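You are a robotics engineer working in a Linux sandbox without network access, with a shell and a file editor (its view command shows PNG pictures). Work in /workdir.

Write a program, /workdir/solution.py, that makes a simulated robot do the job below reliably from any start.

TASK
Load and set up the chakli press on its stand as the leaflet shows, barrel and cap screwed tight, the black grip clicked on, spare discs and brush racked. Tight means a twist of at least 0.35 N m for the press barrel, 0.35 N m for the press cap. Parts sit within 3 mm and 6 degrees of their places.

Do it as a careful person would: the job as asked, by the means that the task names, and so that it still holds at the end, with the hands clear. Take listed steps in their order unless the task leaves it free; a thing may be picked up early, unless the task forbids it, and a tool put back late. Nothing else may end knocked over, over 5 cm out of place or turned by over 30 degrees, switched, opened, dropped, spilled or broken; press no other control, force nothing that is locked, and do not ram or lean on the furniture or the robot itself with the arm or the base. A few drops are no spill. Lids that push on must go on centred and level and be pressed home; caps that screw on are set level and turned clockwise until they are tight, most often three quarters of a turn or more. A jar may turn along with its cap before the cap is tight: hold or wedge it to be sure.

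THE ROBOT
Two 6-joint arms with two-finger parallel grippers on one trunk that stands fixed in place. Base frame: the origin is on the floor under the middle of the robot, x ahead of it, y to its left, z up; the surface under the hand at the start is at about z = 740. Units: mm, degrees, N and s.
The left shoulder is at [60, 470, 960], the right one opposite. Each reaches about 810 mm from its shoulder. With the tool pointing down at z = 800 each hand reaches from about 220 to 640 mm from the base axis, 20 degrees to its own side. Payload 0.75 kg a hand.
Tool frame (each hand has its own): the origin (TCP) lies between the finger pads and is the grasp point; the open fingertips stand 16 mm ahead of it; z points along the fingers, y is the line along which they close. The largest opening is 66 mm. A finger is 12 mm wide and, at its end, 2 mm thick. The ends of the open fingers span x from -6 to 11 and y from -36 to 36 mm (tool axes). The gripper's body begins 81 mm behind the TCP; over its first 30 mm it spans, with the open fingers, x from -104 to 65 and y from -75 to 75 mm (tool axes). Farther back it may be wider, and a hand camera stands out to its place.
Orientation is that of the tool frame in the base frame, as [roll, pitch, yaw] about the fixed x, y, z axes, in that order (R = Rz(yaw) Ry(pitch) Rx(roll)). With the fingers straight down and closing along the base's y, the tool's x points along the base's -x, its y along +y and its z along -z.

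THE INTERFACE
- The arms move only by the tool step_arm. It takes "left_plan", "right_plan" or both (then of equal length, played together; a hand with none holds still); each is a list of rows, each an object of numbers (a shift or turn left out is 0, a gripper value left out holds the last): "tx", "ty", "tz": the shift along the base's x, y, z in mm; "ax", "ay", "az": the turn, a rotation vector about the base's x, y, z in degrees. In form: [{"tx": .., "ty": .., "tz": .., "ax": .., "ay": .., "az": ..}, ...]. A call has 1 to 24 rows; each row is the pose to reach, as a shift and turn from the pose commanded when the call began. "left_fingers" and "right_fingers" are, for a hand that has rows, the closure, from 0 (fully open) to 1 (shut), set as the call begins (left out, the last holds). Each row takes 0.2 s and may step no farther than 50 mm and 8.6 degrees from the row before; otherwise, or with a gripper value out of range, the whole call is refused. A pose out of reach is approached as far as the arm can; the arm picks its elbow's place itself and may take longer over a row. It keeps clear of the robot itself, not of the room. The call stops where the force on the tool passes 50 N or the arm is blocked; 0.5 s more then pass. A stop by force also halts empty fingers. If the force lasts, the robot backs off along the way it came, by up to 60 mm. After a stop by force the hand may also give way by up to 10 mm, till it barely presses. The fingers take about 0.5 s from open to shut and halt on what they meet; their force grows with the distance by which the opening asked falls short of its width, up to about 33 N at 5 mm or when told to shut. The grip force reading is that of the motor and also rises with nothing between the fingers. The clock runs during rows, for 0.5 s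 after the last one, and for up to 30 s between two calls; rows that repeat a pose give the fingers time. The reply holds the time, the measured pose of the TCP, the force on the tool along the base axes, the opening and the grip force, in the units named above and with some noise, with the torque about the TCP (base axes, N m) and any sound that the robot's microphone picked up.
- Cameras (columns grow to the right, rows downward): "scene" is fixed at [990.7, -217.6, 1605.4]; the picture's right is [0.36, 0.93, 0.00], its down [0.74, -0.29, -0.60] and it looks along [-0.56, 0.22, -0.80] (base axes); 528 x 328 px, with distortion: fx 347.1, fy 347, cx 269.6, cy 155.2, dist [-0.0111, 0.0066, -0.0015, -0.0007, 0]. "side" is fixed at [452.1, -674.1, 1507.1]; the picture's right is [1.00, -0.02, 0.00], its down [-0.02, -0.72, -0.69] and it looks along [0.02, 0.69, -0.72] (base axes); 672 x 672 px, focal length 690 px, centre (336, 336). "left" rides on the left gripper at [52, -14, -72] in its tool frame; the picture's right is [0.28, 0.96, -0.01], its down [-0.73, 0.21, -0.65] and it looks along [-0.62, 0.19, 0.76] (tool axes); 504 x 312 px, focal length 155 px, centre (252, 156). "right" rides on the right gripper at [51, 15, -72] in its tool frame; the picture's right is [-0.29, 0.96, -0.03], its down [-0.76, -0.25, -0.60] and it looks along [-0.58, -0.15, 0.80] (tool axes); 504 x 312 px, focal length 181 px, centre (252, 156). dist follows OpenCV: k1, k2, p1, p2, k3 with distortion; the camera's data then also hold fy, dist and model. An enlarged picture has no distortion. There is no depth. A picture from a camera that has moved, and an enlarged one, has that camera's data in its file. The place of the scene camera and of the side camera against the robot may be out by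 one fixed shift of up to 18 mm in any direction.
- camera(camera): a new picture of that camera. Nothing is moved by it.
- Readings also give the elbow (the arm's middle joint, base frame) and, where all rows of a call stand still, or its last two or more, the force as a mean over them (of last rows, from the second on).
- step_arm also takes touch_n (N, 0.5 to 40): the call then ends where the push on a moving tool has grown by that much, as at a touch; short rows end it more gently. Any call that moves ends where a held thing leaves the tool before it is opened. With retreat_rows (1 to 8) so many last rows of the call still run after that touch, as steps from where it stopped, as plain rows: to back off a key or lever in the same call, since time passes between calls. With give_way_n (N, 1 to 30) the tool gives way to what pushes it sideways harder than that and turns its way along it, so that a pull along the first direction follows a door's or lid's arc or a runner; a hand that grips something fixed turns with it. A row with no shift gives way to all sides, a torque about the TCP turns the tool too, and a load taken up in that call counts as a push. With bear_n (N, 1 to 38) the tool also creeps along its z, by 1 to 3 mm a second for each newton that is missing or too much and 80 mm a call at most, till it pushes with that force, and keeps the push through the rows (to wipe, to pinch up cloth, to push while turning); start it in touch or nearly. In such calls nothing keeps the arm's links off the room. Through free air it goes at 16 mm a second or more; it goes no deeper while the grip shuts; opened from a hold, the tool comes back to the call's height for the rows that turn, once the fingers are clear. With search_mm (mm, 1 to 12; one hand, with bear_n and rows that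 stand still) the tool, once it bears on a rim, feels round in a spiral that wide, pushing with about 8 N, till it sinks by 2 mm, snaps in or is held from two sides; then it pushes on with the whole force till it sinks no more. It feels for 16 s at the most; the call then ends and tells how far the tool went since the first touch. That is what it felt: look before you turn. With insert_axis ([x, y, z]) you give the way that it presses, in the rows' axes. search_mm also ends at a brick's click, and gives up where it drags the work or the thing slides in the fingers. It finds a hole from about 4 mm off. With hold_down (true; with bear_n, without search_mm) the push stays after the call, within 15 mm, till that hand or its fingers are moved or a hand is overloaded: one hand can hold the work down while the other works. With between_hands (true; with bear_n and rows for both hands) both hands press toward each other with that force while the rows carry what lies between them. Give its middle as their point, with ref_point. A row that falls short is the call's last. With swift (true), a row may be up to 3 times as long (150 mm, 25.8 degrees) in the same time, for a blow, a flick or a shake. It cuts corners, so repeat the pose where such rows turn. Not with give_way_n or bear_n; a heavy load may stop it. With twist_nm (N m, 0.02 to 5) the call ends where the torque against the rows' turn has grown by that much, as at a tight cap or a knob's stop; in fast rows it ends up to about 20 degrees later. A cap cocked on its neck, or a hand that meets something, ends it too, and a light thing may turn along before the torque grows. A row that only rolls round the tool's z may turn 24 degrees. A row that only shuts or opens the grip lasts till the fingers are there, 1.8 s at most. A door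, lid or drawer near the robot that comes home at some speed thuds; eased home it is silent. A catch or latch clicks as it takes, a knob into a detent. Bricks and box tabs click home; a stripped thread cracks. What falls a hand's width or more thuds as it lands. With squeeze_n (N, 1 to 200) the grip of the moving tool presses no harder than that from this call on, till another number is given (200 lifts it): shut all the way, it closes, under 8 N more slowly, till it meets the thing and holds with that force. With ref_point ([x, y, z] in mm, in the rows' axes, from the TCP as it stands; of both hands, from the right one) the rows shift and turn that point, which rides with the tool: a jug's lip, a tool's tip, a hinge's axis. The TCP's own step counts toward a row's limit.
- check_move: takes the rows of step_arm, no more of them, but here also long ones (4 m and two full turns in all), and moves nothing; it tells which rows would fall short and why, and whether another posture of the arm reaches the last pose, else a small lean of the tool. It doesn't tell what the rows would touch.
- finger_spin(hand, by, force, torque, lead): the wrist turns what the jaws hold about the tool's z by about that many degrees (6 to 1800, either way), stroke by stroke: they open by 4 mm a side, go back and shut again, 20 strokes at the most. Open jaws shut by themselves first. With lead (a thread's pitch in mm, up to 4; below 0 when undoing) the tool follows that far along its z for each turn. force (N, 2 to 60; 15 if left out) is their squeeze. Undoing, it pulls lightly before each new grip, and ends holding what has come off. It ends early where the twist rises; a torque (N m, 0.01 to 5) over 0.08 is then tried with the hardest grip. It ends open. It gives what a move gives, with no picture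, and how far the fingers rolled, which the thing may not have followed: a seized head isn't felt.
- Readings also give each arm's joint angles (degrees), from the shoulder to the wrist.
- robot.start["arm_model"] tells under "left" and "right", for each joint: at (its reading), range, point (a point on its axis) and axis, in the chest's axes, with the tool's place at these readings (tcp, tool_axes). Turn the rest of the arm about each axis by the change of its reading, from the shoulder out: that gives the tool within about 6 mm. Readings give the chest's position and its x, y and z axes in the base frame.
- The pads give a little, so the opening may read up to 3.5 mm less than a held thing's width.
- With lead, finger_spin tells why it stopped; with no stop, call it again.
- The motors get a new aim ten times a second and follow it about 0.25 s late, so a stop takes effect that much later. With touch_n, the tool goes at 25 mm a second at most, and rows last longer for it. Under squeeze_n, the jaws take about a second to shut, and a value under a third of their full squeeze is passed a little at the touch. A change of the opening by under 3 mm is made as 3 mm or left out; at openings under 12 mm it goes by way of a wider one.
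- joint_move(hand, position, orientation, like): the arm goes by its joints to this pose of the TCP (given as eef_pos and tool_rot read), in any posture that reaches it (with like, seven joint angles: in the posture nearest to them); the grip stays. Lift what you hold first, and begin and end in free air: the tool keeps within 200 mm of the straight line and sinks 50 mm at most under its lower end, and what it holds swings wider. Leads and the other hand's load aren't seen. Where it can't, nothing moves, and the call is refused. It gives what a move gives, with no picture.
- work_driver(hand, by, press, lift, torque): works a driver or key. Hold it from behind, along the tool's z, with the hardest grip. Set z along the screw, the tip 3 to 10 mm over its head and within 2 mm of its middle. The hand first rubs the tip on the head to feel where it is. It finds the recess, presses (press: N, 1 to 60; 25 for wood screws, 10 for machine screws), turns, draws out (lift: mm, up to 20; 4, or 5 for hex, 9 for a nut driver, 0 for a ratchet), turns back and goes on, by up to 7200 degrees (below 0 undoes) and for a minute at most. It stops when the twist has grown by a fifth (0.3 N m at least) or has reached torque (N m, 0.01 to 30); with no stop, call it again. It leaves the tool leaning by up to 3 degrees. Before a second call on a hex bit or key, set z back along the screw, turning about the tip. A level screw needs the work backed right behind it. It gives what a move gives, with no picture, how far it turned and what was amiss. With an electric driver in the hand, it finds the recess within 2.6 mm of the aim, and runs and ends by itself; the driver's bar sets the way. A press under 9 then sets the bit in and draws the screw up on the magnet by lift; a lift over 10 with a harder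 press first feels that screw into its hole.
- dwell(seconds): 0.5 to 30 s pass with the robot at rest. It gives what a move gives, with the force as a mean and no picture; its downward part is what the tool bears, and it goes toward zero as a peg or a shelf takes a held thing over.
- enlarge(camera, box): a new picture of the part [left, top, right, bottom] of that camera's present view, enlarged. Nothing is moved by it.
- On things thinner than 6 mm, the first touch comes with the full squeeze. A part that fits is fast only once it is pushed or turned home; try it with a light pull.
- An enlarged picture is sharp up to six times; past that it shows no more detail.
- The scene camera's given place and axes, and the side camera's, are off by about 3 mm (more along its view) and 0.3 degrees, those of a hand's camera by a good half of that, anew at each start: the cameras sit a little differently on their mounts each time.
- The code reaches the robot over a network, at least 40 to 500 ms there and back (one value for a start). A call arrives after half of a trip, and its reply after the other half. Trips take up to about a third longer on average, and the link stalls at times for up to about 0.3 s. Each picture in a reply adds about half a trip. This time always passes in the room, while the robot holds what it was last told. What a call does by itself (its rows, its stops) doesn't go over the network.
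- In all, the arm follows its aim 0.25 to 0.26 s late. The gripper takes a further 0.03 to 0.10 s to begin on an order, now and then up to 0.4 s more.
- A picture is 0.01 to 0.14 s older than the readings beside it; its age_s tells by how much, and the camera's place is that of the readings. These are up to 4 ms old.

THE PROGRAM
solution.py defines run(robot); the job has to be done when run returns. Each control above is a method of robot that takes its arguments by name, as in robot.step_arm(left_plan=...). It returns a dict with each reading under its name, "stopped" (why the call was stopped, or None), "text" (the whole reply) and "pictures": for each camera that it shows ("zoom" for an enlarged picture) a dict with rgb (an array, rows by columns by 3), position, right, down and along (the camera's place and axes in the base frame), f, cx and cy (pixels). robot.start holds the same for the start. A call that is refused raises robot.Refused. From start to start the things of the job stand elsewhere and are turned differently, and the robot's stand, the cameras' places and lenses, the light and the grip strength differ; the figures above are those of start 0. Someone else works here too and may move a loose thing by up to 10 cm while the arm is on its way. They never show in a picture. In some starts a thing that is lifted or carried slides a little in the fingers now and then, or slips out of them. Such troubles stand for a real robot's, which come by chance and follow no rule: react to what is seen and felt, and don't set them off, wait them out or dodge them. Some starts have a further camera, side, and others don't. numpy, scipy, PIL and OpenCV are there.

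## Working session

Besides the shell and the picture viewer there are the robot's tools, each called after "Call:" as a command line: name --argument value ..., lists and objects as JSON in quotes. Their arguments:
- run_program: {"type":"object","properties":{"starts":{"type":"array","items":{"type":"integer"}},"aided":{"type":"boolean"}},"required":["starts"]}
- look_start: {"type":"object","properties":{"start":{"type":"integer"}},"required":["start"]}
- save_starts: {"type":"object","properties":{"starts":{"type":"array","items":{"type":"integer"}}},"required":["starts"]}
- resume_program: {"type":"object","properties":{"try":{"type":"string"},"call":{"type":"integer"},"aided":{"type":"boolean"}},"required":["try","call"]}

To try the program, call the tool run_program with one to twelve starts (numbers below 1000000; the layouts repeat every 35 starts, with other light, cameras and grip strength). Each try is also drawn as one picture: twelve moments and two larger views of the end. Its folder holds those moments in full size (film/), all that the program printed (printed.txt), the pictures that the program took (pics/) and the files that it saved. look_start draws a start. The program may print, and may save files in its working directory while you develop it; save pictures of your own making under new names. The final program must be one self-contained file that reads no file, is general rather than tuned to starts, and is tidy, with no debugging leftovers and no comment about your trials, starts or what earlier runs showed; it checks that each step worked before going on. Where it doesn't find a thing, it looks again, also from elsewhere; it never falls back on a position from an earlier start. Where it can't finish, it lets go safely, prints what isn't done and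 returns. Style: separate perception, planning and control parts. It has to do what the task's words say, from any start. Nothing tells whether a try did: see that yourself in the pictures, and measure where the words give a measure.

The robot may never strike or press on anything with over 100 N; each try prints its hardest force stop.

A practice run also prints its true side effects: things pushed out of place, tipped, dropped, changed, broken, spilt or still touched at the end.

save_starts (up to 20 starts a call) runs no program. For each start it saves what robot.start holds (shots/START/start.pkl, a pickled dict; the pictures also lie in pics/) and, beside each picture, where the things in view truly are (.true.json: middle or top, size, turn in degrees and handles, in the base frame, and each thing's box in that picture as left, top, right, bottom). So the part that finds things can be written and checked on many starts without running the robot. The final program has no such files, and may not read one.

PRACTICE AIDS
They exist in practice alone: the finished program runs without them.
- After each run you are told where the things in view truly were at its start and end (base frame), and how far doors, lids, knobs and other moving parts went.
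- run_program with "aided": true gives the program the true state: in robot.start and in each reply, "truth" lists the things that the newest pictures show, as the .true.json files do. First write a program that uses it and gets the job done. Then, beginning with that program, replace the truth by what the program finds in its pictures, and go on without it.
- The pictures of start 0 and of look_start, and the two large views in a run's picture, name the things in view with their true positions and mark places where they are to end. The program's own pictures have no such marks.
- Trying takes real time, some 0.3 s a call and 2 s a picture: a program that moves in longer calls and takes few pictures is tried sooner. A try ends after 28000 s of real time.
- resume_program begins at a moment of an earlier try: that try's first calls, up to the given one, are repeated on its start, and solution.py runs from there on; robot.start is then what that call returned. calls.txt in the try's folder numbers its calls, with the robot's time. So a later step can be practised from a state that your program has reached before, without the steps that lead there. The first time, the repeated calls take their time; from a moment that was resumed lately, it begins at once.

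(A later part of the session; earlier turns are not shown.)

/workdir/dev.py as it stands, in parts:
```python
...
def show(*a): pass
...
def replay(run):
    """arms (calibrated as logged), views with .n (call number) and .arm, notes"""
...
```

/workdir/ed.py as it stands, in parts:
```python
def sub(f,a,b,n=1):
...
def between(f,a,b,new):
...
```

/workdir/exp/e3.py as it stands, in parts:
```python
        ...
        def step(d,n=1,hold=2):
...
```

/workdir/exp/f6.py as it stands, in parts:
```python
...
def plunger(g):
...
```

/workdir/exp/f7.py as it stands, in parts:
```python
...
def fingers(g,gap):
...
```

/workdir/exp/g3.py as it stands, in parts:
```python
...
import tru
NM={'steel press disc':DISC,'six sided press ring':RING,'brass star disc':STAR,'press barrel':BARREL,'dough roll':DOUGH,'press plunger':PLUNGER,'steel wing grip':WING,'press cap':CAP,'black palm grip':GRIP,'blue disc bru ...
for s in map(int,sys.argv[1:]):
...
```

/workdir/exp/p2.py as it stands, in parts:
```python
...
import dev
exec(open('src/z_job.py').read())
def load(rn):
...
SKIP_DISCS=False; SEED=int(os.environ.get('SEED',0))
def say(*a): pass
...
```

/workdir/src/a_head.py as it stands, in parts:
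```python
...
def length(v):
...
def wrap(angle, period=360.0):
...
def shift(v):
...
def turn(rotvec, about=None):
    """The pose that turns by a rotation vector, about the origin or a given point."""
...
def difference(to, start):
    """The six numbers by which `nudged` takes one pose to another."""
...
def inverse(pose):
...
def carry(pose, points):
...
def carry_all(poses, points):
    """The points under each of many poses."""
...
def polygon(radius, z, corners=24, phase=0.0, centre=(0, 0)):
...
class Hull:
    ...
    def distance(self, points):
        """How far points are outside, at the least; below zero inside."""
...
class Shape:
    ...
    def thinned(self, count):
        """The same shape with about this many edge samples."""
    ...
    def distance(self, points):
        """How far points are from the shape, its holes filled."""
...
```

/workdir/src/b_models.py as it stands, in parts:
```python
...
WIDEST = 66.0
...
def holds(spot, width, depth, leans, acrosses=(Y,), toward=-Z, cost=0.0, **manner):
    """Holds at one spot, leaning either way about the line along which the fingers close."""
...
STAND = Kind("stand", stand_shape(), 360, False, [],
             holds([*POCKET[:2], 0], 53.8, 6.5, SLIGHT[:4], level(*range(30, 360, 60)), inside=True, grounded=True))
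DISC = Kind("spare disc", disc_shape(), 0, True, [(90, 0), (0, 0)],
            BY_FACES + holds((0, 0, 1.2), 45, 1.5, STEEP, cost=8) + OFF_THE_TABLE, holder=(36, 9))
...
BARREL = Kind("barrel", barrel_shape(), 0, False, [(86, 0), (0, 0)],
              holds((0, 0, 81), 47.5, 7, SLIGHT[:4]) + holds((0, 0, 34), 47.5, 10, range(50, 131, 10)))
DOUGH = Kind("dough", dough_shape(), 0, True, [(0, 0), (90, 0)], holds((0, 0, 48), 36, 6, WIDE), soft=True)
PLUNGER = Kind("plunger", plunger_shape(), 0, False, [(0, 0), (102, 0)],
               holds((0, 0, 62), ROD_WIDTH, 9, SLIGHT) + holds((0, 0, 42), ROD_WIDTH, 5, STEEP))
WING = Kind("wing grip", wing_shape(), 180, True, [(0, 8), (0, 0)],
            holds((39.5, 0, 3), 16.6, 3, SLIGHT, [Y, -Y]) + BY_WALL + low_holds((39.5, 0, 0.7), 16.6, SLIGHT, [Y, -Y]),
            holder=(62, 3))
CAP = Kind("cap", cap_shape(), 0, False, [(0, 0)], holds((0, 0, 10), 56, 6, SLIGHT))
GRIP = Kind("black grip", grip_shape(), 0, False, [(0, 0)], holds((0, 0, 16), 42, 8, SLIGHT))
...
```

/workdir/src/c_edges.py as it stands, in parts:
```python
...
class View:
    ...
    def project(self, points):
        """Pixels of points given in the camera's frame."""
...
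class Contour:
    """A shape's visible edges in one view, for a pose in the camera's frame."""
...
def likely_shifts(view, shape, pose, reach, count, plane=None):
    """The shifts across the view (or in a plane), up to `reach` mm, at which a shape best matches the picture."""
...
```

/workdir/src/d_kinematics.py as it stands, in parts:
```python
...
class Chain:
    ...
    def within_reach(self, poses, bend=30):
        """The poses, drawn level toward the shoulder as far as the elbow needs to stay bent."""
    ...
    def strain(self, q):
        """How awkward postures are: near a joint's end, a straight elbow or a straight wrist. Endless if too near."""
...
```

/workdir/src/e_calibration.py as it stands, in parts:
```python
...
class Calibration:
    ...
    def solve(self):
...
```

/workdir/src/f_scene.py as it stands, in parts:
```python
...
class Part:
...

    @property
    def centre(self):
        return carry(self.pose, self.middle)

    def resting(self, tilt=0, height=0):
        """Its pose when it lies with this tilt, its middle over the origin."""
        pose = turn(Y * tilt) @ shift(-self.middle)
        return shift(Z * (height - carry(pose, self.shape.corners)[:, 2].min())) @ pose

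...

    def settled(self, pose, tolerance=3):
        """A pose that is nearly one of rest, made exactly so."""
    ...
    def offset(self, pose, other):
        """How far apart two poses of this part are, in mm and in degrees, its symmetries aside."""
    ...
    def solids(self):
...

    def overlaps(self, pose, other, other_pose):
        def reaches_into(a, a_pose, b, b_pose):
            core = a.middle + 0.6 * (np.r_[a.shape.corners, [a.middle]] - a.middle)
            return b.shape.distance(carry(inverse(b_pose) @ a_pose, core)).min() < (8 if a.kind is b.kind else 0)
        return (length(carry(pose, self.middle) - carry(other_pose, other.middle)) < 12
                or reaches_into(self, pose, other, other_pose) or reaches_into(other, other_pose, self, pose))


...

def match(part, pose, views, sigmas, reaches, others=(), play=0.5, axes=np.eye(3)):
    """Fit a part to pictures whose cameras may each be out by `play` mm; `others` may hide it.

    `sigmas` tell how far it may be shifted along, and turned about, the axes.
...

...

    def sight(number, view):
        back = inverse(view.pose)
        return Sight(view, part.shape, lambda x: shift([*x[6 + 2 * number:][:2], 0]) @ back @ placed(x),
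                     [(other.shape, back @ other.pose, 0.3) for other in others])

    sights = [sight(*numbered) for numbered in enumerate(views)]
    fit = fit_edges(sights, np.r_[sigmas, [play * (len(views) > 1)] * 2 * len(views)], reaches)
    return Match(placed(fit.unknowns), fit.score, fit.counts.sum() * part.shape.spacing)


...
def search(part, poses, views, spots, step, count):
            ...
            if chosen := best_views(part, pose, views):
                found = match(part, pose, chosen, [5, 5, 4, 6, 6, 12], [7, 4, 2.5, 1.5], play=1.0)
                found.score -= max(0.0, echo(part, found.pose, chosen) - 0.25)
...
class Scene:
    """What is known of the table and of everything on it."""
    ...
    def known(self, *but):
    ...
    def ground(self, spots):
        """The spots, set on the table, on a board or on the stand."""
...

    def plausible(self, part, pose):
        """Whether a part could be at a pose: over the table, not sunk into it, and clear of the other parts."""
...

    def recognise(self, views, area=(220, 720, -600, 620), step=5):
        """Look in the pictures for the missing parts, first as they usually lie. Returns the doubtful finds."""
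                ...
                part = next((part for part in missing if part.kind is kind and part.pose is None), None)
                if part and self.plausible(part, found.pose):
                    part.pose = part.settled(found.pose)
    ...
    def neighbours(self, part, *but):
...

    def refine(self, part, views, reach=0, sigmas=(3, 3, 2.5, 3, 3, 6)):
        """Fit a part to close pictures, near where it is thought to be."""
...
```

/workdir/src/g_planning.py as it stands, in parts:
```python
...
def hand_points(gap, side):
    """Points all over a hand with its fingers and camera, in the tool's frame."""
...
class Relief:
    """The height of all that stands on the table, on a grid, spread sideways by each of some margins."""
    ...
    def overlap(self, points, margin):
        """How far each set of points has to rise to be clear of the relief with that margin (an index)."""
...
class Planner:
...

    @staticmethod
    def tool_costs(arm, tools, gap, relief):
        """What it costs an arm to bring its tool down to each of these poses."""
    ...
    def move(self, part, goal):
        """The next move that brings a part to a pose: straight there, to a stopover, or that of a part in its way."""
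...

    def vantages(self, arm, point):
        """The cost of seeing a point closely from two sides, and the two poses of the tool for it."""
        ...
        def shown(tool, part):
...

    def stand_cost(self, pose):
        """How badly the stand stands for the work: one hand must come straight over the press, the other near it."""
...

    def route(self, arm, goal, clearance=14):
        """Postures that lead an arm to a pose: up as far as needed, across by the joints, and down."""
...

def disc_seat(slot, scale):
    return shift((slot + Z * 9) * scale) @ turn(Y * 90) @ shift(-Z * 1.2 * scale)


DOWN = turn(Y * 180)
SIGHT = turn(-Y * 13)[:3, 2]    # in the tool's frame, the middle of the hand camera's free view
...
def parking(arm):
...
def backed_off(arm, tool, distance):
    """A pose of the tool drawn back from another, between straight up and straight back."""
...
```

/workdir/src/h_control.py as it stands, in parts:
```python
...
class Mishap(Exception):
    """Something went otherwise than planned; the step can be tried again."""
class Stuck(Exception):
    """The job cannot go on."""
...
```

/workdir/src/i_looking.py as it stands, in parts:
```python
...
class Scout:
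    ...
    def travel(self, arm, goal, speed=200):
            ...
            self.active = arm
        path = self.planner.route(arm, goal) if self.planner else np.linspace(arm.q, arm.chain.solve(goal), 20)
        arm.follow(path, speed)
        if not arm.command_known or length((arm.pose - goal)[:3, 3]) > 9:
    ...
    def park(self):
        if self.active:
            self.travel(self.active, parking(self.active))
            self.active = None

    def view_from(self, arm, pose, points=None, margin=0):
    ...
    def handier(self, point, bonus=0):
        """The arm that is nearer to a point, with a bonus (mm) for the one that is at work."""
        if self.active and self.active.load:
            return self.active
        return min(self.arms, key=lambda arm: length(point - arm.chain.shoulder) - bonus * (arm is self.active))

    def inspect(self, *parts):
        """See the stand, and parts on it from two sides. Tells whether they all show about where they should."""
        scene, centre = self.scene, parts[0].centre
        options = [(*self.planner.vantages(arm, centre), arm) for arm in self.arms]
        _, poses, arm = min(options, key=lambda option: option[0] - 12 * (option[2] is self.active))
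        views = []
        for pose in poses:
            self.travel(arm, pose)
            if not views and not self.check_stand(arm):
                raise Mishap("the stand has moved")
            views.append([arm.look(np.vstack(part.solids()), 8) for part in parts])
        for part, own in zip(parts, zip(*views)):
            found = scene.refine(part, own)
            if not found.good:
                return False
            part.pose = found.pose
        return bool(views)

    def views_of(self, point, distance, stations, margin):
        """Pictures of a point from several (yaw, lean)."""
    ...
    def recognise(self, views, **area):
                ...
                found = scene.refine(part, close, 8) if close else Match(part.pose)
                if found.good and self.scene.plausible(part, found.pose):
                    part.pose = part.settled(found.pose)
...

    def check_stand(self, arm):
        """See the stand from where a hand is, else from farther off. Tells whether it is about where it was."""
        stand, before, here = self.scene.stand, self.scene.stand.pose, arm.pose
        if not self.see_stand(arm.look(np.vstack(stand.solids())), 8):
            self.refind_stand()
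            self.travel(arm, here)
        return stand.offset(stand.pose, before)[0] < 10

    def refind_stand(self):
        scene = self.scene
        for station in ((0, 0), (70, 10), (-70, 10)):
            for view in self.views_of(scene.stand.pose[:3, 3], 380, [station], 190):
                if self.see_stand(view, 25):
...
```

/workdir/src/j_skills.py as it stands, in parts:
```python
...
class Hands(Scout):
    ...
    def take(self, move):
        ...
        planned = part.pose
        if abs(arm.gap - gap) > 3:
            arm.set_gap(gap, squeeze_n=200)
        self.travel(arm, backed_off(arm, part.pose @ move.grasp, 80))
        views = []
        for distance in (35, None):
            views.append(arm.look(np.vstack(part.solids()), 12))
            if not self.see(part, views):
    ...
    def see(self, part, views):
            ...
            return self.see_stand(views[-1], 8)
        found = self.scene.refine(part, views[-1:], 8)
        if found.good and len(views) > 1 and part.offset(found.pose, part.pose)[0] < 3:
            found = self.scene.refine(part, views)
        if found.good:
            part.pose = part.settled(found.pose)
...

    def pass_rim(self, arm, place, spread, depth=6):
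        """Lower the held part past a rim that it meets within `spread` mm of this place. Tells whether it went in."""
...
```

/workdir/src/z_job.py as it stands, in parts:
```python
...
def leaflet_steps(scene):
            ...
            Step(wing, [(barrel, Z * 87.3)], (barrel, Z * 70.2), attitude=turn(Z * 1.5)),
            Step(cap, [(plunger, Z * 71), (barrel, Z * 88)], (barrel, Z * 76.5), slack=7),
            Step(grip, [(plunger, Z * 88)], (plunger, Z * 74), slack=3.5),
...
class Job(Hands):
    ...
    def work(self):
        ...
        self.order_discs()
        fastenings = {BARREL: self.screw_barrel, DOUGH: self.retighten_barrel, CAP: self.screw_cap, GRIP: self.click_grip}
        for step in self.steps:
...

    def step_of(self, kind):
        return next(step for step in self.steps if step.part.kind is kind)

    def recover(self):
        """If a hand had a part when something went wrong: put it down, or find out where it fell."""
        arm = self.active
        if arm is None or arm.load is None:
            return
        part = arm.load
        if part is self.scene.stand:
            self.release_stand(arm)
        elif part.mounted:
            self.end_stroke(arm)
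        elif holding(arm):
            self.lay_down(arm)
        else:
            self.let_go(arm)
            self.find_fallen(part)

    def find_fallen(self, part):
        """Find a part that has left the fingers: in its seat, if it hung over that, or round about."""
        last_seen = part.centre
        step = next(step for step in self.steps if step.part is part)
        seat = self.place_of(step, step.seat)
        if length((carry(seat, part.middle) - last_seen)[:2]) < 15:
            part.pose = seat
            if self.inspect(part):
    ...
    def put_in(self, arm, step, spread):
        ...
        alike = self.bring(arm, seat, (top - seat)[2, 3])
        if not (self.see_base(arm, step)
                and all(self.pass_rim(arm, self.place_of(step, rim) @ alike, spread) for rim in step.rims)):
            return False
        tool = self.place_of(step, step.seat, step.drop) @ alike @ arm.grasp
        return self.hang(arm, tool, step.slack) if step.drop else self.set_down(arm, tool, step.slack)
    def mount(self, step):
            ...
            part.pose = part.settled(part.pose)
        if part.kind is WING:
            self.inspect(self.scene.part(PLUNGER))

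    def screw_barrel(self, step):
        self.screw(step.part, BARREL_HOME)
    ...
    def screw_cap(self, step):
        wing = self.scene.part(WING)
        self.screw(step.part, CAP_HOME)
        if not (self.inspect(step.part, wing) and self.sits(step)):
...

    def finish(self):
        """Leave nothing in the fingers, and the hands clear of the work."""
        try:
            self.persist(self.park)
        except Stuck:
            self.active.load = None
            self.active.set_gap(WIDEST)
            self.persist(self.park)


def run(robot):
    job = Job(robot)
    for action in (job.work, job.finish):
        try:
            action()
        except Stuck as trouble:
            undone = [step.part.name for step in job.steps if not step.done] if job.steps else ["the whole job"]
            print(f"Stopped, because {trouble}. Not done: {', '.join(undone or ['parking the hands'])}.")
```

```bash
cd /workdir && cat > e.py <<'E'
from ed import *
# ---- planning
between('g_planning.py','    def vantages(','    def stand_cost(','''    def shown(self, arm, tool, part, shape):
        """How many samples of a part's edges a hand's camera sees from a pose of the tool."""
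        lens = arm.seat(copy.copy(arm.lens), tool)
        back = inverse(lens.pose)
        others = [(other.shape, back @ other.pose, 0.8) for other in self.scene.neighbours(part, arm.load)]
        return len(Contour(lens, shape, back @ part.pose, others))

    def vantages(self, arm, part):
        """The cost of seeing a part closely from two sides, and the two poses of the tool for it."""
        ways = np.arange(0, 360, 20)
        distances, leans = np.array([(175, 14), (215, 14), (270, 14), (190, 26), (190, 2), (230, -6)]).T
        poses = np.array([[shift(part.centre) @ turn(Z * way) @ turn(-Y * lean) @ DOWN
                           @ shift(-arm.mount[:3, 3] - SIGHT * far) for far, lean in zip(distances, leans)] for way in ways])
        relief, sparse = Relief(self.scene), part.shape.thinned(100)
        costs = sum(self.tool_costs(arm, shift(-Z * lower) @ poses, arm.gap, relief) for lower in (0, 20))
        costs += distances / 25 + np.abs(leans - 14) / 5 + np.abs(arm.chain.solve(poses) - arm.q).max(axis=-1) / 150
        able = np.isfinite(costs)
        costs[able] += [max(0, 22 - self.shown(arm, tool, part, sparse)) for tool in poses[able]]
        poses, costs = poses[np.arange(len(ways)), costs.argmin(axis=1)], costs.min(axis=1).clip(0, 100)
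        pairs = np.add.outer(costs * 1.01, costs) + np.maximum(120 - np.abs(wrap(np.subtract.outer(ways, ways))), 0) / 8
        return pairs.min(), [poses[i] for i in np.unravel_index(pairs.argmin(), pairs.shape) if costs[i] < 100]

    def lookout(self, arm, parts):
        """A pose near its own from which a hand sees enough of some parts, past what it holds."""
        def cost(tool):
            lack = sum(max(0.0, 1 - self.shown(arm, tool, part, part.shape) / (100 if part.kind is STAND else 50))
                       for part in parts)
            away = length((tool - here)[:3, 3])
            return lack + away / 400 + (arm.chain.strain(arm.chain.solve(tool)) / 40 if away else 0)

        here = arm.pose
        others = np.array([shift(aside) @ here for aside in np.r_[polygon(40, 15, 8), polygon(75, 25, 8)]])
        others[:, 2, 3] += np.maximum(self.lifts(arm, others), 0)
        return min([here, *others], key=cost)

''')
between('g_planning.py','    def route(','\n\ndef disc_seat','''    def lifts(self, arm, tools):
        """How far a hand and its load have to rise from each of these poses to pass well clear of everything."""
        points = hand_points(round(arm.gap), arm.side)
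        if arm.load:
            points = np.r_[points, carry(inverse(arm.grasp), arm.load.shape.thinned(150).creases[:, :3])]
        relief = Relief(self.scene, *(other.load for other in self.arms))
        return relief.overlap(carry_all(tools, points), 2) + (24 if arm.load else 14)

    def route(self, arm, goal):
        """Postures that lead an arm up as far as needed, and those that lead it across by the joints and down to a pose."""
        chain = arm.chain
        ends = np.array([arm.q, chain.solve(goal)])
        postures = np.linspace(*ends, int(np.abs(np.diff(ends, axis=0) / [1.5, 2, 2, 4, 3, 6]).max()) + 2)
        poses = chain.pose(postures)
        lifts = self.lifts(arm, poses)
        if not arm.load:
            from_ends = np.linalg.norm(poses[:, None, :2, 3] - poses[[0, -1], :2, 3], axis=-1).min(axis=1)
            lifts = np.maximum(lifts, self.scene.table + np.minimum(60 + 2 * from_ends, 135) - poses[:, 2, 3])
        apart = np.abs(np.subtract.outer(*[np.arange(len(lifts))] * 2))
        poses[:, 2, 3] += np.maximum((lifts - 6 * np.maximum(apart - 2, 0)).max(axis=1), 0)
        lifted = chain.solve(chain.within_reach(poses, 22))
        lifted = np.clip(postures + wrap(lifted - postures), chain.low + 3, chain.high - 3)
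        return straight(chain, arm.pose, poses[0]), np.vstack([lifted, straight(chain, poses[-1], goal)])
''')
# ---- scene
sub('f_scene.py','''    def overlaps(self, pose, other, other_pose):
        def reaches_into(a, a_pose, b, b_pose):
            core = a.middle + 0.6 * (np.r_[a.shape.corners, [a.middle]] - a.middle)
            return b.shape.distance(carry(inverse(b_pose) @ a_pose, core)).min() < (8 if a.kind is b.kind else 0)
        return (length(carry(pose, self.middle) - carry(other_pose, other.middle)) < 12
                or reaches_into(self, pose, other, other_pose) or reaches_into(other, other_pose, self, pose))
''','''    def overlaps(self, pose, other):
        def reaches_into(a, a_pose, b, b_pose):
            core = a.middle + 0.6 * (np.r_[a.shape.corners, [a.middle]] - a.middle)
            return b.shape.distance(carry(inverse(b_pose) @ a_pose, core)).min() < (8 if a.kind is b.kind else 0)
        return reaches_into(self, pose, other, other.pose) or reaches_into(other, other.pose, self, pose)
''')
sub('f_scene.py','''    @property
    def evidence(self):
        return (self.score - 0.4) * np.sqrt(self.shown)
''','''    @property
    def evidence(self):
        return (self.score - 0.4) * np.sqrt(self.shown)

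    @property
    def sure(self):
        return self.score > 0.6 and self.evidence > 7
''')
between('f_scene.py','    def plausible(','    def recognise(','''    def plausible(self, part, found):
        """Whether a part could be where it was found: over the table, not sunk into it, and clear of the others.

        A sure find may reach into the place of another part, which it will have pushed aside.
        """
        centre = carry(found.pose, part.middle)
        sunk = self.ground(centre[None])[0, 2] - carry(found.pose, part.shape.corners)[:, 2].min()
        return (carry(inverse(self.edge), centre)[0] > 0 and sunk < 6 + 10 * (part.kind is not DISC)
                and not any(kind is part.kind and length(place - centre) < 10 for kind, place in self.mirages)
                and all(length(other.centre - centre) > 12 for other in self.known(part))
                and not any(part.overlaps(found.pose, other) for other in self.known(part)
                            if other.kind is part.kind or not found.sure))

''')
sub('f_scene.py','self.plausible(part, found.pose)','self.plausible(part, found)')
sub('f_scene.py','''def match(part, pose, views, sigmas, reaches, others=(), play=0.5, axes=np.eye(3)):
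    """Fit a part to pictures whose cameras may each be out by `play` mm; `others` may hide it.
''','''def match(part, pose, views, sigmas, reaches, others=(), play=(0, 0, 0), axes=np.eye(3)):
    """Fit a part to pictures whose cameras may each be out by `play` mm along their own axes; `others` may hide it.
''')
sub('f_scene.py','shift([*x[6 + 2 * number:][:2], 0])','shift(x[6 + 3 * number:][:3])')
sub('f_scene.py','np.r_[sigmas, [play * (len(views) > 1)] * 2 * len(views)]','np.r_[sigmas, np.tile(play, len(views))]')
sub('f_scene.py','play=1.0)','play=(1, 1, 0))')
between('f_scene.py','    def refine(',None,'''    def refine(self, part, views, reach=0, sigmas=(3, 3, 2.5, 3, 3, 6), tips=()):
        """Fit a part to close pictures, near where it is thought to be, or else tipped from there by some angles."""
        def best_of(poses):
            play = (0.5, 0.5, 1) if len(views) > 1 else (0, 0, 2.5)
            return max((match(part, pose, views, sigmas, [4, 2.5, 1.5, 1], self.neighbours(part), play) for pose in poses),
                       key=lambda found: found.evidence)

        shifts = [np.zeros(3)] + (likely_shifts(views[-1], part.shape, part.pose, reach, 2) if reach else [])
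        found = best_of(shift(s) @ part.pose for s in shifts)
        if tips and found.score < 0.6:
            tipped = best_of(part.pose @ turn(axis * angle) for angle in tips for axis in polygon(1, 0, 8))
            found = tipped if tipped.score > max(0.5, found.score + 0.05) else found
        show(part.name, [Contour(views[-1], part.shape, inverse(views[-1].pose) @ found.pose)], f"{found.score:.2f}")  # DEV
        say("  see", part.name, found.score, int(found.shown), carry(found.pose - part.pose, part.middle), difference(found.pose, part.pose)[3:])  # DEV
        return found
''')
# ---- looking
sub('i_looking.py','''        path = self.planner.route(arm, goal) if self.planner else np.linspace(arm.q, arm.chain.solve(goal), 20)
''','''        path = np.linspace(arm.q, arm.chain.solve(goal), 20)
        if self.planner:
            rise, path = self.planner.route(arm, goal)
            if len(rise) > 1:
                arm.follow(rise, speed, rest=0)     # in a call of its own, or the soft joints would cut the corner
''')
sub('i_looking.py','''        """The arm that is nearer to a point, with a bonus (mm) for the one that is at work."""
        if self.active and self.active.load:
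            return self.active
        return min(self.arms, key=lambda arm: length(point - arm.chain.shoulder) - bonus * (arm is self.active))
''','''        """The empty hand that is nearer to a point, with a bonus (mm) for the one that is at work."""
        return min((arm for arm in self.arms if not arm.load),
                   key=lambda arm: length(point - arm.chain.shoulder) - bonus * (arm is self.active))
''')
sub('i_looking.py','''        scene, centre = self.scene, parts[0].centre
        options = [(*self.planner.vantages(arm, centre), arm) for arm in self.arms]
''','''        options = [(*self.planner.vantages(arm, parts[0]), arm) for arm in self.arms]
''')
sub('i_looking.py','found = scene.refine(part, own)','found = self.scene.refine(part, own, tips=(5, 10))')
sub('i_looking.py','self.scene.plausible(part, found.pose)','scene.plausible(part, found)')
between('i_looking.py','    def check_stand(','    def refind_stand(','''    def check_stand(self, arm):
        """See the stand from where a hand is, else from farther off. Tells whether it is about where it was."""
        stand, before, here = self.scene.stand, self.scene.stand.pose, arm.pose
        seen = self.see_stand(arm.look(np.vstack(stand.solids())), 8)
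        if not seen:
            self.refind_stand()
        stayed = stand.offset(stand.pose, before)[0] < 10
        if stayed and not seen:
            self.travel(arm, here, 120)
        return stayed

''')
sub('i_looking.py','''            self.travel(self.active, parking(self.active))
            self.active = None
''','''            arm = self.active
            self.travel(arm, parking(arm))
            if arm.load:
                arm.load.pose = arm.pose @ inverse(arm.grasp)
            self.active = None
''')
# ---- skills
sub('j_skills.py','''        if abs(arm.gap - gap) > 3:
            arm.set_gap(gap, squeeze_n=200)
        self.travel(arm, backed_off(arm, part.pose @ move.grasp, 80))
''','''        self.travel(arm, backed_off(arm, part.pose @ move.grasp, 80))
        if abs(arm.gap - gap) > 3:
            arm.set_gap(gap, squeeze_n=200)
''')
sub('j_skills.py','''        found = self.scene.refine(part, views[-1:], 8)
        if found.good and len(views) > 1 and part.offset(found.pose, part.pose)[0] < 3:
            found = self.scene.refine(part, views)
''','''        on_its_rest = (4, 4, 1.2, 3, 3, 6)
        found = self.scene.refine(part, views[-1:], 8, on_its_rest)
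        if found.good and len(views) > 1 and part.offset(found.pose, part.pose)[0] < 3:
            found = self.scene.refine(part, views, 0, on_its_rest)
''')
between('j_skills.py','    def pass_rim(','    @staticmethod\n    def set_down','''    def pass_rim(self, arm, place, spread, depth):
        """Lower the held part `depth` mm past a rim that it meets within `spread` mm of this place, if it goes in."""
        for attempt, aside in enumerate(spread * PECKS):
            tool = place @ arm.grasp
            aim = shift(aside) @ tool
            self.settle(arm, shift(Z * 4) @ aim, 1.2, 2)
            if attempt % 2 and self.check_load(arm) > 2:
                break
            for deep in range(3, depth + 7, 3):
                arm.line_to(shift(-Z * deep) @ aim, 12, learn=False)
                sunk = (tool - arm.pose)[2, 3]
                say("   rim", attempt, deep, difference(arm.pose, tool)[:3] @ self.scene.stand.pose[:3, :3], difference(arm.pose, tool)[3:])  # DEV
                if sunk > depth:
                    return True
                if deep - sunk > 3:
                    break
        return False

''')
# ---- job
sub('z_job.py','[(plunger, Z * 71), (barrel, Z * 88)]','[(plunger, Z * 71), (plunger, Z * 57), (barrel, Z * 88)]')
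sub('z_job.py','''        if not (self.see_base(arm, step)
                and all(self.pass_rim(arm, self.place_of(step, rim) @ alike, spread) for rim in step.rims)):
            return False
''','''        if not self.see_base(arm, step):
            return False
        for base, point in step.rims:
            depth = 8 if base.kind is PLUNGER else 3    # the plunger gives way on the dough
            if not self.pass_rim(arm, self.place_of(step, (base, point)) @ alike, spread, depth):
                return False
''')
E
python e.py && python lint.py; cat rs pp ph; sed -n 1,60p exp/p2.py
```

```text
#!/bin/bash
# rs RUNPREFIX : pecks per step, mishaps
for d in /workdir/runs/$1*; do r=$(basename $d); echo -n "${r#*start}: "; /workdir/lg $r | awk '$2=="STEP"{if(n!="")printf "%s%d%s ",n,c,m; n=($3=="spare")?"d":substr($3,1,3); c=0; m=""; l=-9} $2=="rim"{if($1!=l+1)c++; l=$1} $2=="MISHAP"{m=m"!"} END{printf "%s%d%s\n",n,c,m}'; done
#!/bin/bash
# pp SEED... : offline planner over all logged layouts, failures only
cd /workdir; R="$(cat exp/layouts)"
printf '%s\n' "$@" | xargs -P2 -I{} sh -c "BAD=1 SEED={} python exp/p2.py $(echo $R) > /tmp/pp{} 2>&1"
for s in "$@"; do cat /tmp/pp$s; done
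#!/bin/bash
cd /workdir; split -n l/2 ${1:-exp/hard} /tmp/hard_; (python exp/p2.py $(cat /tmp/hard_aa) > /tmp/h1 2>&1 & python exp/p2.py $(cat /tmp/hard_ab) > /tmp/h2 2>&1; wait); cat /tmp/h1 /tmp/h2
"""offline whole-plan costs from logged scenes"""
import sys; sys.path.insert(0,'/workdir')
from dev import *
import dev
exec(open('src/z_job.py').read())
def load(rn):
    f=f'runs/{rn}/scene.pkl'
    if not os.path.exists(f):
        N={}
        for n,k,r in readlog(rn):
            if n=='start': N['start']=r
            if n=='note' and k in('cal','scene'): N[k]=r
            if 'scene' in N: break
        pickle.dump(N,open(f,'wb'))
    N=pickle.load(open(f,'rb')); rb=Stub(); rb.start=N['start']; A=[Arm(rb,h) for h in('left','right')]
    stand,scale,c=N['cal']; sc=Scene(stand,scale); sc.boards,sc.edge,poses=N['scene']
    for p,q in zip(sc.parts,poses): p.pose=q
    if SEED:
        rng=np.random.default_rng([SEED,int(rn.split('start')[1])])
        mid=np.vstack(sc.boards).mean(0); F=sc.edge@shift(carry(inverse(sc.edge),mid)*[0,1,0])
        G=shift([rng.uniform(205,320),rng.uniform(-100,100),F[2,3]])@turn(Z*rng.uniform(-7,7)); M=G@inverse(F)
        for p in [sc.stand,*sc.parts]: p.pose=M@p.pose
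        sc.boards=[carry(M,b) for b in sc.boards]; sc.edge=M@sc.edge
        if rng.random()<.3: sc.stand.pose=sc.stand.pose@turn(Z*180)
        b=sc.part(BARREL); b.pose=turn(Z*rng.choice([-60,0,60]),b.centre)@b.pose
    sc.note_holders()
    for a in A: a.offsets,a.mount=c[a.name]; a.measured=a.chain.solve(parking(a))-a.offsets
    return sc,A
class Sim(Job):
    def __init__(s,rn): s.scene,s.arms=load(rn); s.planner=Planner(s.scene,s.arms); s.active=None; s.out=[]; s.rng=np.random.default_rng(SEED)
    def get_bearings(s): pass
    def drag_stand(s,move):
        sc=s.scene; a=s.planner.stand_cost(sc.stand.pose); g=shift(move)@sc.stand.pose if move.shape==(3,) else move
        d=difference(g,sc.stand.pose)
        sc.move_stand(nudged(g,s.rng.normal(0,1,6)*[3,3,0,0,0,1.5]*(SEED>0))); s.out.append(f'drag({d[0]:.0f},{d[1]:.0f},{d[5]:.0f}){a:.0f}>{s.planner.stand_cost(sc.stand.pose):.0f}')
    def take(s,move):
        part=move.part; a=move.arm; a.load,a.hold,a.grasp=part,move.hold,move.grasp; s.out.append(f'{"d" if part.kind is DISC else part.name[:3]}{a.name[0].upper()}{move.cost:.0f}'); return True
    def put_aside(s,arm,place): arm.load.pose=place; arm.load=None; s.out[-1]+='~'
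    def mount(s,step):
        s.step=step; a=s.fetch(step); a.load=None; p=step.part; p.pose=s.place_of(step,step.seat); p.mounted=True
        v=min(s.planner.vantages(a,p.centre)[0] for a in s.arms)
        if v>32: s.out.append(f'(v{v:.0f})')
    def screw(s,part,t):
        m,a=s.planner.stroke(part,t.holds); s.out.append(f'scr{a if np.isfinite(m.cost) else m.cost}')
    def screw_barrel(s,step): pass
    def retighten_barrel(s,step): pass
    def screw_cap(s,step): s.screw(step.part,CAP_HOME)
    def click_grip(s,step):
        grip,cap=step.part,s.scene.part(CAP)
        s.out.append('brace%.0f'%s.planner.brace(carry(cap.pose,Z*CAP_HEIGHT*cap.scale)+Z*3,carry(grip.pose,Z*GRIP_HEIGHT*grip.scale))[0])
SKIP_DISCS=False; SEED=int(os.environ.get('SEED',0))
def say(*a): pass
if __name__=='__main__':
  for rn in sys.argv[1:]:
    if ':' in rn: SEED=int(rn.split(':')[0]); rn=[l for l in open('exp/layouts').read().split() if l.endswith('start'+rn.split(':')[1])][0]
    rn=os.path.basename(rn); j=Sim(rn); t=time.time()
    try: j.work()
    except Stuck as e:
        st=j.step; p=st.part; g=j.place_of(st,st.seat,st.drop); R=Relief(j.scene,p)
        f=lambda pose,r:np.minimum(j.planner.hold_costs(p,pose,r).min(axis=(1,2)),99).astype(int)
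```

```bash
cd /workdir && cat > e.py <<'E'
from ed import *
sub('g_planning.py','''        relief = Relief(self.scene, *(other.load for other in self.arms))
        return relief.overlap(''','''        return Relief(self.scene, arm.load).overlap(''')
sub('g_planning.py','''    def vantages(self, arm, part):
        """The cost of seeing a part closely from two sides, and the two poses of the tool for it."""
''','''    def vantages(self, arm, part, afresh):
        """The cost of seeing a part closely from two sides, and the poses for it: `afresh`, far from the present one."""
''')
sub('g_planning.py','''        costs += distances / 25 + np.abs(leans - 14) / 5 + np.abs(arm.chain.solve(poses) - arm.q).max(axis=-1) / 150
''','''        costs += distances / 25 + np.abs(leans - 14) / 5
        costs += np.abs(arm.chain.solve(poses) - arm.q).max(axis=-1) / (-40 if afresh else 150)
''')
between('i_looking.py','    def inspect(','    def views_of(','''    def inspect(self, *parts):
        """See the stand, and parts on it from two sides or four. Tells whether they all show about where they should."""
        for afresh in (False, True):
            options = [(*self.planner.vantages(arm, parts[0], afresh), arm) for arm in self.arms]
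            _, poses, arm = min(options, key=lambda option: option[0] - 12 * ((option[2] is self.active) != afresh))
            views = []
            for pose in poses:
                self.travel(arm, pose)
                if not views and not self.check_stand(arm):
                    raise Mishap("the stand has moved")
                views.append([arm.look(np.vstack(part.solids()), 8) for part in parts])
            finds = [self.scene.refine(part, own, tips=(5, 10)) for part, own in zip(parts, zip(*views))]
            if finds and all(found.good for found in finds):
                for part, found in zip(parts, finds):
                    part.pose = found.pose
                return True
        return False

''')
between('z_job.py','        fastenings = {','    def step_of(','''        sequels = {BARREL: self.screw_barrel, DOUGH: self.retighten_barrel, WING: self.check_plunger,
                   CAP: self.screw_cap, GRIP: self.click_grip}
        for step in self.steps:
            if step.part.kind is DISC and SKIP_DISCS:  # DEV
                continue  # DEV
            for arm in self.arms:
                arm.snapped = False
            self.persist(self.mount, step)
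            if step.part.kind in sequels:
                self.persist(sequels[step.part.kind], step)
            step.done = True

    def persist(self, action, *arguments):
        for _ in range(6):
            try:
                self.recover()
                return action(*arguments)
            except Mishap as mishap:
                say("MISHAP", mishap)  # DEV
                reason = str(mishap)
        raise Stuck(reason)

''')
between('z_job.py','    def recover(','    def find_fallen(','''    def recover(self):
        """After something went wrong: empty the hands, and find what has fallen or got lost."""
        for arm in self.arms:
            part = arm.load
            if part and not self.unload(arm):
                self.find_fallen(part)
        if any(step.part.pose is None for step in self.steps):
            self.find_missing()

    def unload(self, arm):
        """Let go of a part where that is safe. Tells whether it was still in the fingers."""
        if arm.load is self.scene.stand:
            self.release_stand(arm)
        elif arm.load.mounted:
            self.end_stroke(arm)
        elif holding(arm):
            self.lay_down(arm)
        else:
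            self.let_go(arm)
            return False
        return True

''')
sub('z_job.py','''        if part.kind is WING:
            self.inspect(self.scene.part(PLUNGER))
''','''
    def check_plunger(self, _):
        """The plunger stands loose on the dough, and has to be upright for the cap."""
        self.mount(self.step_of(PLUNGER))
''')
sub('z_job.py','''        self.inspect(self.scene.part(PLUNGER))

    def click''','''        plunger.pose = shift([*step.part.pose[:2, 3], plunger.pose[2, 3]])
        self.inspect(plunger)

    def click''')
sub('z_job.py','''        wing = self.scene.part(WING)
''','''        wing, plunger = self.scene.part(WING), self.scene.part(PLUNGER)
''')
between('z_job.py','    def finish(','\n\ndef run(','''    def finish(self):
        """Leave nothing in the fingers, and the hands clear of the work."""
        for _ in range(4):
            try:
                for arm in self.arms:
                    if arm.load:
                        self.unload(arm)
                return self.park()
            except (Mishap, Stuck) as trouble:
                reason = str(trouble)
        for arm in self.arms:
            arm.set_gap(WIDEST)
        raise Stuck(reason)
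''')
sub('z_job.py','except Stuck as trouble:\n            undone','except (Mishap, Stuck) as trouble:\n            undone')
E
python e.py && python lint.py; sed -i 's/vantages(a,p.centre)/vantages(a,p,False)/; s/    def screw_barrel(s,step): pass/    def screw_barrel(s,step): pass\n    def check_plunger(s,step): pass/' exp/p2.py; time python exp/p2.py 030_start23 030_start5 028_start19
cat > /tmp/a.py <<'E'
import sys,re; sys.path.insert(0,'/workdir')
from dev import *
def scene(run):
    A,V,N=replay(run); _,stand,scale,_=N['cal'][0]
    sc=Scene(stand,scale); _,sc.boards,sc.edge,P=N['scene'][0]
    for p,q in zip(sc.parts,P): p.pose=q
    return sc,{v.n:v for v in V}
for run in ('030_start0','030_start8'):
    sc,V=scene(run)
    L=[l for l in open(f'runs/{run}/log.txt') if 'see spare' in l or 'STEP' in l][:4]
    print(*L)
    n1,n2=[int(re.match(r'\[(\d+)',l)[1]) for l in L[1:3]]
    v=V[n1]; d=min(sc.parts[:6],key=lambda p:length(v.project(carry(inverse(v.pose),p.centre))-v.size/2))
    print(d.centre,[t['centre'] for t in v.truth if 'disc' in t['name'] and length(d.centre-t['centre'])<15])
    for vs in ([V[n1]],[V[n2]],[V[n1],V[n2]]):
        f=sc.refine(d,vs,8*(len(vs)==1),(4,4,1.2,3,3,6)); d.pose=d.settled(f.pose)
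sc,V=scene('030_start5')
T={t['name']:t for t in V[604].truth}; print(T['press barrel']['centre'],[ (k,t['centre'],t['tilt']) for k,t in T.items() if 'plun' in k])
b=sc.part(BARREL); p=sc.part(PLUNGER)
for q in sc.parts: q.pose=None
b.pose=shift(T['press barrel']['centre']-b.middle); b.pose=b.settled(sc.refine(b,[V[602],V[604]],6).pose)
p.pose=shift(Z*61)@b.pose; t=time.time()
f=sc.refine(p,[V[602],V[604]],tips=(5,10)); print(time.time()-t)
E
python /tmp/a.py
```

```text
0 23 drag(-120,0,0)74>4 (v63) 5s
0 5 drag(-60,-50,0)37>11 barL6 (v60) 7s
0 19 drag(-90,10,0)29>2 (v63) 5s
[88 149s cpu21]   see spare disc 0.69 428 [ 0.49  1.46 -1.34] [ 0.01 -0.36  1.25]
 [92 156s cpu22]   see spare disc 0.52 442 [-3.15 -0.48  6.68] [ 0.03 -1.68  1.98]
 [96 163s cpu22]   see spare disc 0.7 426 [-0.54 -1.76 -1.06] [ 0.01 -0.35 -0.95]
 [100 170s cpu22]   see spare disc 0.66 424 [ 0.21 -1.59 -1.91] [ 0.02 -0.62 -0.62]

[ 632.64 -368.05  779.81] [[636.0, -357.0, 775.0]]
  see spare disc 0.52 220 [-0.41 -0.33  0.25] [0.   0.33 0.66]
  see spare disc 0.67 172 [ 0.53 -0.27 -2.6 ] [ 0.05 -0.9   0.86]
  see spare disc 0.6 392 [ 1.37  1.75 -1.26] [-0.02  0.75  0.67]
[88 182s cpu28]   see spare disc 0.42 392 [1.   0.26 1.67] [1.15 0.14 0.26]
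 [92 190s cpu28]   see spare disc 0.69 438 [ 0.27  0.65 -0.18] [ 0.02 -0.17 -0.15]
 [96 198s cpu28]   see spare disc 0.66 440 [-0.45  0.42  0.05] [ 0.    0.   -0.13]
 [100 207s cpu28]   see spare disc 0.65 438 [0.07 0.75 0.05] [ 0.03 -0.22 -0.26]

[ 488.65 -303.03  770.6 ] [[486.0, -306.0, 772.0]]
  see spare disc 0.67 222 [0.   0.03 0.02] [ 0.07 -0.58  0.07]
  see spare disc 0.67 222 [-0.67 -0.55  0.89] [ 0.02 -0.12 -0.06]
  see spare disc 0.68 444 [ 0.42  0.5  -0.59] [ 0.02 -0.15  0.01]
[353.0, 15.0, 818.0] [('press plunger', [351.0, 10.0, 878.0], 6)]
  see barrel 0.42 1397 [-2.48 -2.   -2.7 ] [-0.35 -0.7   0.08]
  see plunger 0.74 827 [-2.43 -4.08  0.48] [ 6.12 -2.12  0.88]
0.3096902370452881
real	0m17.792s
user	0m16.951s
sys	0m0.529s
```

```bash
cd /workdir && ./lg 030_start0 60 186 | grep "spare\|MISH" | cut -c1-130; ./lg 030_start8 60 200 | grep "spare\|MISH" | cut -c1-130 | head -24
```

```text
82 found spare disc [576.54 -366.6 775.2] [1. 0.0 0.] 0.6 6.76
82 found spare disc [545.53 -366.9 777.5] [1. 0.0 0.] 0.6 5.9
82 found spare disc [635.79 -367.5 773.1] [0.9 -0.0 -0.1] 0.6 5.11
82 found spare disc [484.51 -371.2 776.8] [1. 0. -0.] 0.6 4.76
82 found spare disc [605.92 -366.0 778.1] [1. 0.0 0.] 0.6 4.65
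82 found spare disc [515.62 -367.2 776.5] [1. 0.0 0.] 0.6 4.6
88 see spare disc 0.69 428 [0.4 1.4 -1.3] [0.0 -0.3 1.2]
92 see spare disc 0.52 442 [-3.1 -0.4 6.6] [0.0 -1.6 1.9]
96 see spare disc 0.7 426 [-0.54 -1.7 -1.0] [0.0 -0.3 -0.9]
100 see spare disc 0.66 424 [0.2 -1.5 -1.9] [0.0 -0.6 -0.6]
104 see spare disc 0.68 426 [-0.7 -1.1 0.4] [0.0 -0.4 -0.1]
108 see spare disc 0.66 444 [-0.0 -1.1 -1.9] [0.0 -0.4 -0.2]
139 STEP spare disc 11.72 right [0. 0. 1.2] [-0.8 0. -0.5] False [-4. 42. 85. -34. 29. 17.]
142 see spare disc 0.7 186 [-1.34 -0.6 0.9] [-0.0 -2.3 -2.2]
144 see spare disc 0.84 164 [5.0 1.2 -5.0] [0. -0.4 2.6]
153 MISHAP the fingers did not get round the part
153 STEP spare disc 3.77 right [13. 0. 1.2] [-1. 0. 0.] False [-6. 59. 44. -10. 76. -92.]
156 see spare disc 0.45 144 [0.8 -1.8 -0.5] [-0.0 4.2 -0.0]
158 see spare disc 0.33 182 [0.3 0.2 0.] [-0.0 0.9 0.5]
166 found spare disc [773.07 -213.9 762.1] [-0.4 0.8 0.1] 0.4 1.02
170 see spare disc 0.4 378 [5.23 -2.7 0.8] [-0.8 -0.3 -2.1]
186 MISHAP the right arm was stopped: stopped in row 6 (right hand): the held thing left the tool; the commanded pose is now the m
82 found spare disc [488.39 -303.6 770.7] [0.9 0.1 0.] 0.7 7.76
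82 found spare disc [643.83 -283.5 769.4] [0.9 0.1 -0.] 0.6 5.96
82 found spare disc [581.34 -291.7 769.8] [0.9 0.1 0.] 0.6 5.85
82 found spare disc [519.92 -299.4 770.7] [0.9 0.1 0.] 0.6 5.45
82 found spare disc [550.42 -295.7 770.8] [0.9 0.1 0.] 0.6 5.21
82 found spare disc [611.85 -379.4 758.0] [-0.1 0.9 0.] 0.5 2.59
88 see spare disc 0.42 392 [1. 0.2 1.6] [1.1 0.1 0.2]
92 see spare disc 0.69 438 [0.2 0.6 -0.1] [0.0 -0.1 -0.1]
96 see spare disc 0.66 440 [-0.4 0.4 0.0] [0. 0. -0.1]
100 see spare disc 0.65 438 [0.0 0.7 0.0] [0.0 -0.2 -0.2]
104 see spare disc 0.67 438 [0.1 0.5 0.6] [0.0 -0.1 -0.2]
108 see spare disc 0.69 442 [-0.5 0.5 0.4] [-0.0 0.2 0.1]
142 STEP spare disc 10.49 right [0. 0. 1.2] [-0.9 0. -0.3] False [-19. 52. 63. 6. 46. -15.]
145 see spare disc 0.71 218 [-0.3 -0.2 0.3] [-0.0 0.2 -0.2]
147 see spare disc 0.74 216 [-0.1 -0.0 0.1] [-0.0 0.4 0.1]
147 see spare disc 0.74 434 [-0.0 -0.0 0.1] [-0.0 0.3 0.0]
151 closed spare disc gap 45.1 of 46.73 [-1.8 0.0 -0.8 -0.0 -0.2 0.3]
154 held spare disc 0.88 176 45.1 [0.1 -0.0 -0.0] [-0.0 -0.1 -0.2]
167 see spare disc 0.87 296 [-0.2 0.2 0.0] [0.0 0.0 0.0]
167 SITS spare disc [68.51 47.1 8.5] [-1.0 -0.4 -0.5] 0.26
167 STEP spare disc 1.05 right [13. 0. 1.2] [-1. 0. 0.] False [-9. 47. 71. 1. 52. -3.]
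170 see spare disc 0.69 182 [-2.0 0.4 -1.9] [-3.8 -0.4 -0.1]
172 see spare disc 0.64 158 [-4.0 -0.2 -5.0] [-4.0 -0.4 0.0]
172 STEP spare disc 1.58 right [13. 0. 1.2] [-1. 0. 0.] False [-13. 56. 56. 8. 70. -9.]
```

```bash
cd /workdir && ./lg 030_start0 139 158 | cut -c1-130; python tc.py 030_start0 140 157 "steel press disc" | cut -c1-170; cat th.py; ./ovs 030_start0 92 142 144 030_start8 170 172 175; ./lg 030_start8 172 182 | cut -c1-120
```

```text
139 see stand 0.86 [493] [0.6 -0.2 0.5 -1.8]
139 stand now [-3.14 3.4 0.5 0. 0. -1.9]
139 stand shift [0. 0. 0.] [] 7.61 7.61
139 STEP spare disc 11.72 right [0. 0. 1.2] [-0.8 0. -0.5] False [-4. 42. 85. -34. 29. 17.]
142 see spare disc 0.7 186 [-1.34 -0.6 0.9] [-0.0 -2.3 -2.2]
144 see spare disc 0.84 164 [5.0 1.2 -5.0] [0. -0.4 2.6]
145 settle [-0.99 1.4 -0.2 0.1 0.1 0.0]
148 settle [0.08 -0.0 -0.2 0.0 -0.0 -0.1]
151 settle [0.34 -0.3 0.4 -0.1 -0.2 -0.1]
153 MISHAP the fingers did not get round the part
153 STEP spare disc 3.77 right [13. 0. 1.2] [-1. 0. 0.] False [-6. 59. 44. -10. 76. -92.]
156 see spare disc 0.45 144 [0.8 -1.8 -0.5] [-0.0 4.2 -0.0]
158 see spare disc 0.33 182 [0.3 0.2 0.] [-0.0 0.9 0.5]
140 step r 2 [0. 0. 0.] {'right_fingers': 0.01, 'squeeze_n': 200} -> [381.6, -101.1, 1059.5] F [-0.2, -0.3, -2.5] gap 65.8 0.0  ([485.0, -364.0, 775.0], 92.0, 90)
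141 step r 14 [ 225. -273. -209.] {} -> [603.4, -374.3, 863.4] F [1.5, -0.3, 2.2] gap 65.8 0.0  ([606.0, -359.0, 775.0], 92.0, 90)
143 step r 6 [  8.  14. -41.] {} -> [610.7, -363.1, 823.0] F [1.2, -0.8, 1.9] gap 65.8 0.1  ([606.0, -359.0, 775.0], 92.0, 90)
145 step r 8 [ 20.  10. -24.] {} -> [627.3, -353.0, 795.9] F [-6.5, -0.8, 1.1] gap 65.8 0.1  ([636.0, -357.0, 775.0], 92.0, 90)
146 step r 6 [  2.  -3. -10.] {} -> [630.4, -355.0, 790.5] F [-4.6, -0.7, 6.8] gap 65.5 0.0  ([636.0, -357.0, 775.0], 92.0, 90)
147 step r 6 [-5.  3. -4.] {} -> [630.6, -355.5, 790.3] F [-4.7, -0.6, 6.5] gap 65.5 0.1  ([636.0, -357.0, 775.0], 92.0, 90)
148 step r 4 [ 5.  0. 29.] {} -> [628.4, -354.4, 795.9] F [6.2, -0.5, -5.2] gap 65.8 0.0  ([636.0, -357.0, 775.0], 92.0, 90)
149 step r 6 [ -0.  -0. -25.] {} -> [631.4, -355.4, 790.5] F [-7.8, -1.3, 7.2] gap 65.8 0.0  ([636.0, -357.0, 775.0], 92.0, 90)
150 step r 7 [-3. -0. -3.] {} -> [631.8, -355.4, 790.3] F [0.6, -0.7, 7.3] gap 65.5 0.1  ([636.0, -357.0, 775.0], 92.0, 90)
151 step r 5 [ 4.  1. 28.] {} -> [628.7, -354.6, 796.7] F [7.2, 0.8, -4.6] gap 65.8 0.0  ([636.0, -357.0, 775.0], 92.0, 90)
152 step r 6 [  0.  -3. -25.] {} -> [629.8, -355.2, 790.7] F [-6.3, -0.4, 7.8] gap 65.5 0.0  ([636.0, -357.0, 775.0], 92.0, 90)
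153 step r 6 [-2.  3. -1.] {} -> [630.1, -355.3, 790.7] F [-8.4, -1.9, 8.2] gap 65.5 0.1  ([636.0, -357.0, 775.0], 92.0, 90)
154 step r 2 [0. 0. 0.] {'right_fingers': 0.78, 'squeeze_n': 200} -> [629.4, -355.6, 787.5] F [-3.7, -0.7, 4.3] gap 43.8 32.8  ([636.0, -359.0, 775.0], 93.0, 90)
155 step r 19 [  6. -20.  87.] {} -> [635.8, -373.0, 871.3] F [-13.6, -1.1, -0.8] gap 43.8 32.9  ([636.0, -366.0, 859.0], 19.0, 130)
157 step r 7 [ -6.   3. -46.] {} -> [629.3, -370.1, 826.0] F [-12.6, -1.4, 1.0] gap 43.8 32.8  ([628.0, -363.0, 814.0], 19.0, 129)
"""th.py RUN name call... : true centre of the nearest thing of that name in the tool frame of the arm that looked"""
import sys; from dev import *
arms,views,N=replay(sys.argv[1])
for v in views:
    if str(v.n) in sys.argv[3:]:
        tool=v.arm.chain.pose(v.joints+v.arm.offsets)
        T=[t for t in v.truth or [] if sys.argv[2] in t['name']]
        t=min(T,key=lambda t:length(tool[:3,3]-t['centre']))
        print(v.n,carry(inverse(tool),t['centre']),t['yaw'],t['tilt'],'tool z',tool[:3,2],'y',tool[:3,1])
172 see spare disc 0.64 158 [-4.0 -0.2 -5.0] [-4.0 -0.4 0.0]
172 STEP spare disc 1.58 right [13. 0. 1.2] [-1. 0. 0.] False [-13. 56. 56. 8. 70. -9.]
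174 see spare disc 0.69 172 [5.4 1.8 5.2] [-2.3 -0.2 -0.0]
176 see spare disc 0.64 162 [-5.5 -0.7 -3.7] [-3.1 -0.3 -0.0]
177 settle [0.35 -0.4 0.1 0.1 0.1 0.]
180 closed spare disc gap 0.0 of 2.49 [0.2 -0.1 -1.7 -0.2 0.1 0.0]
180 MISHAP the fingers did not close on the spare disc
```

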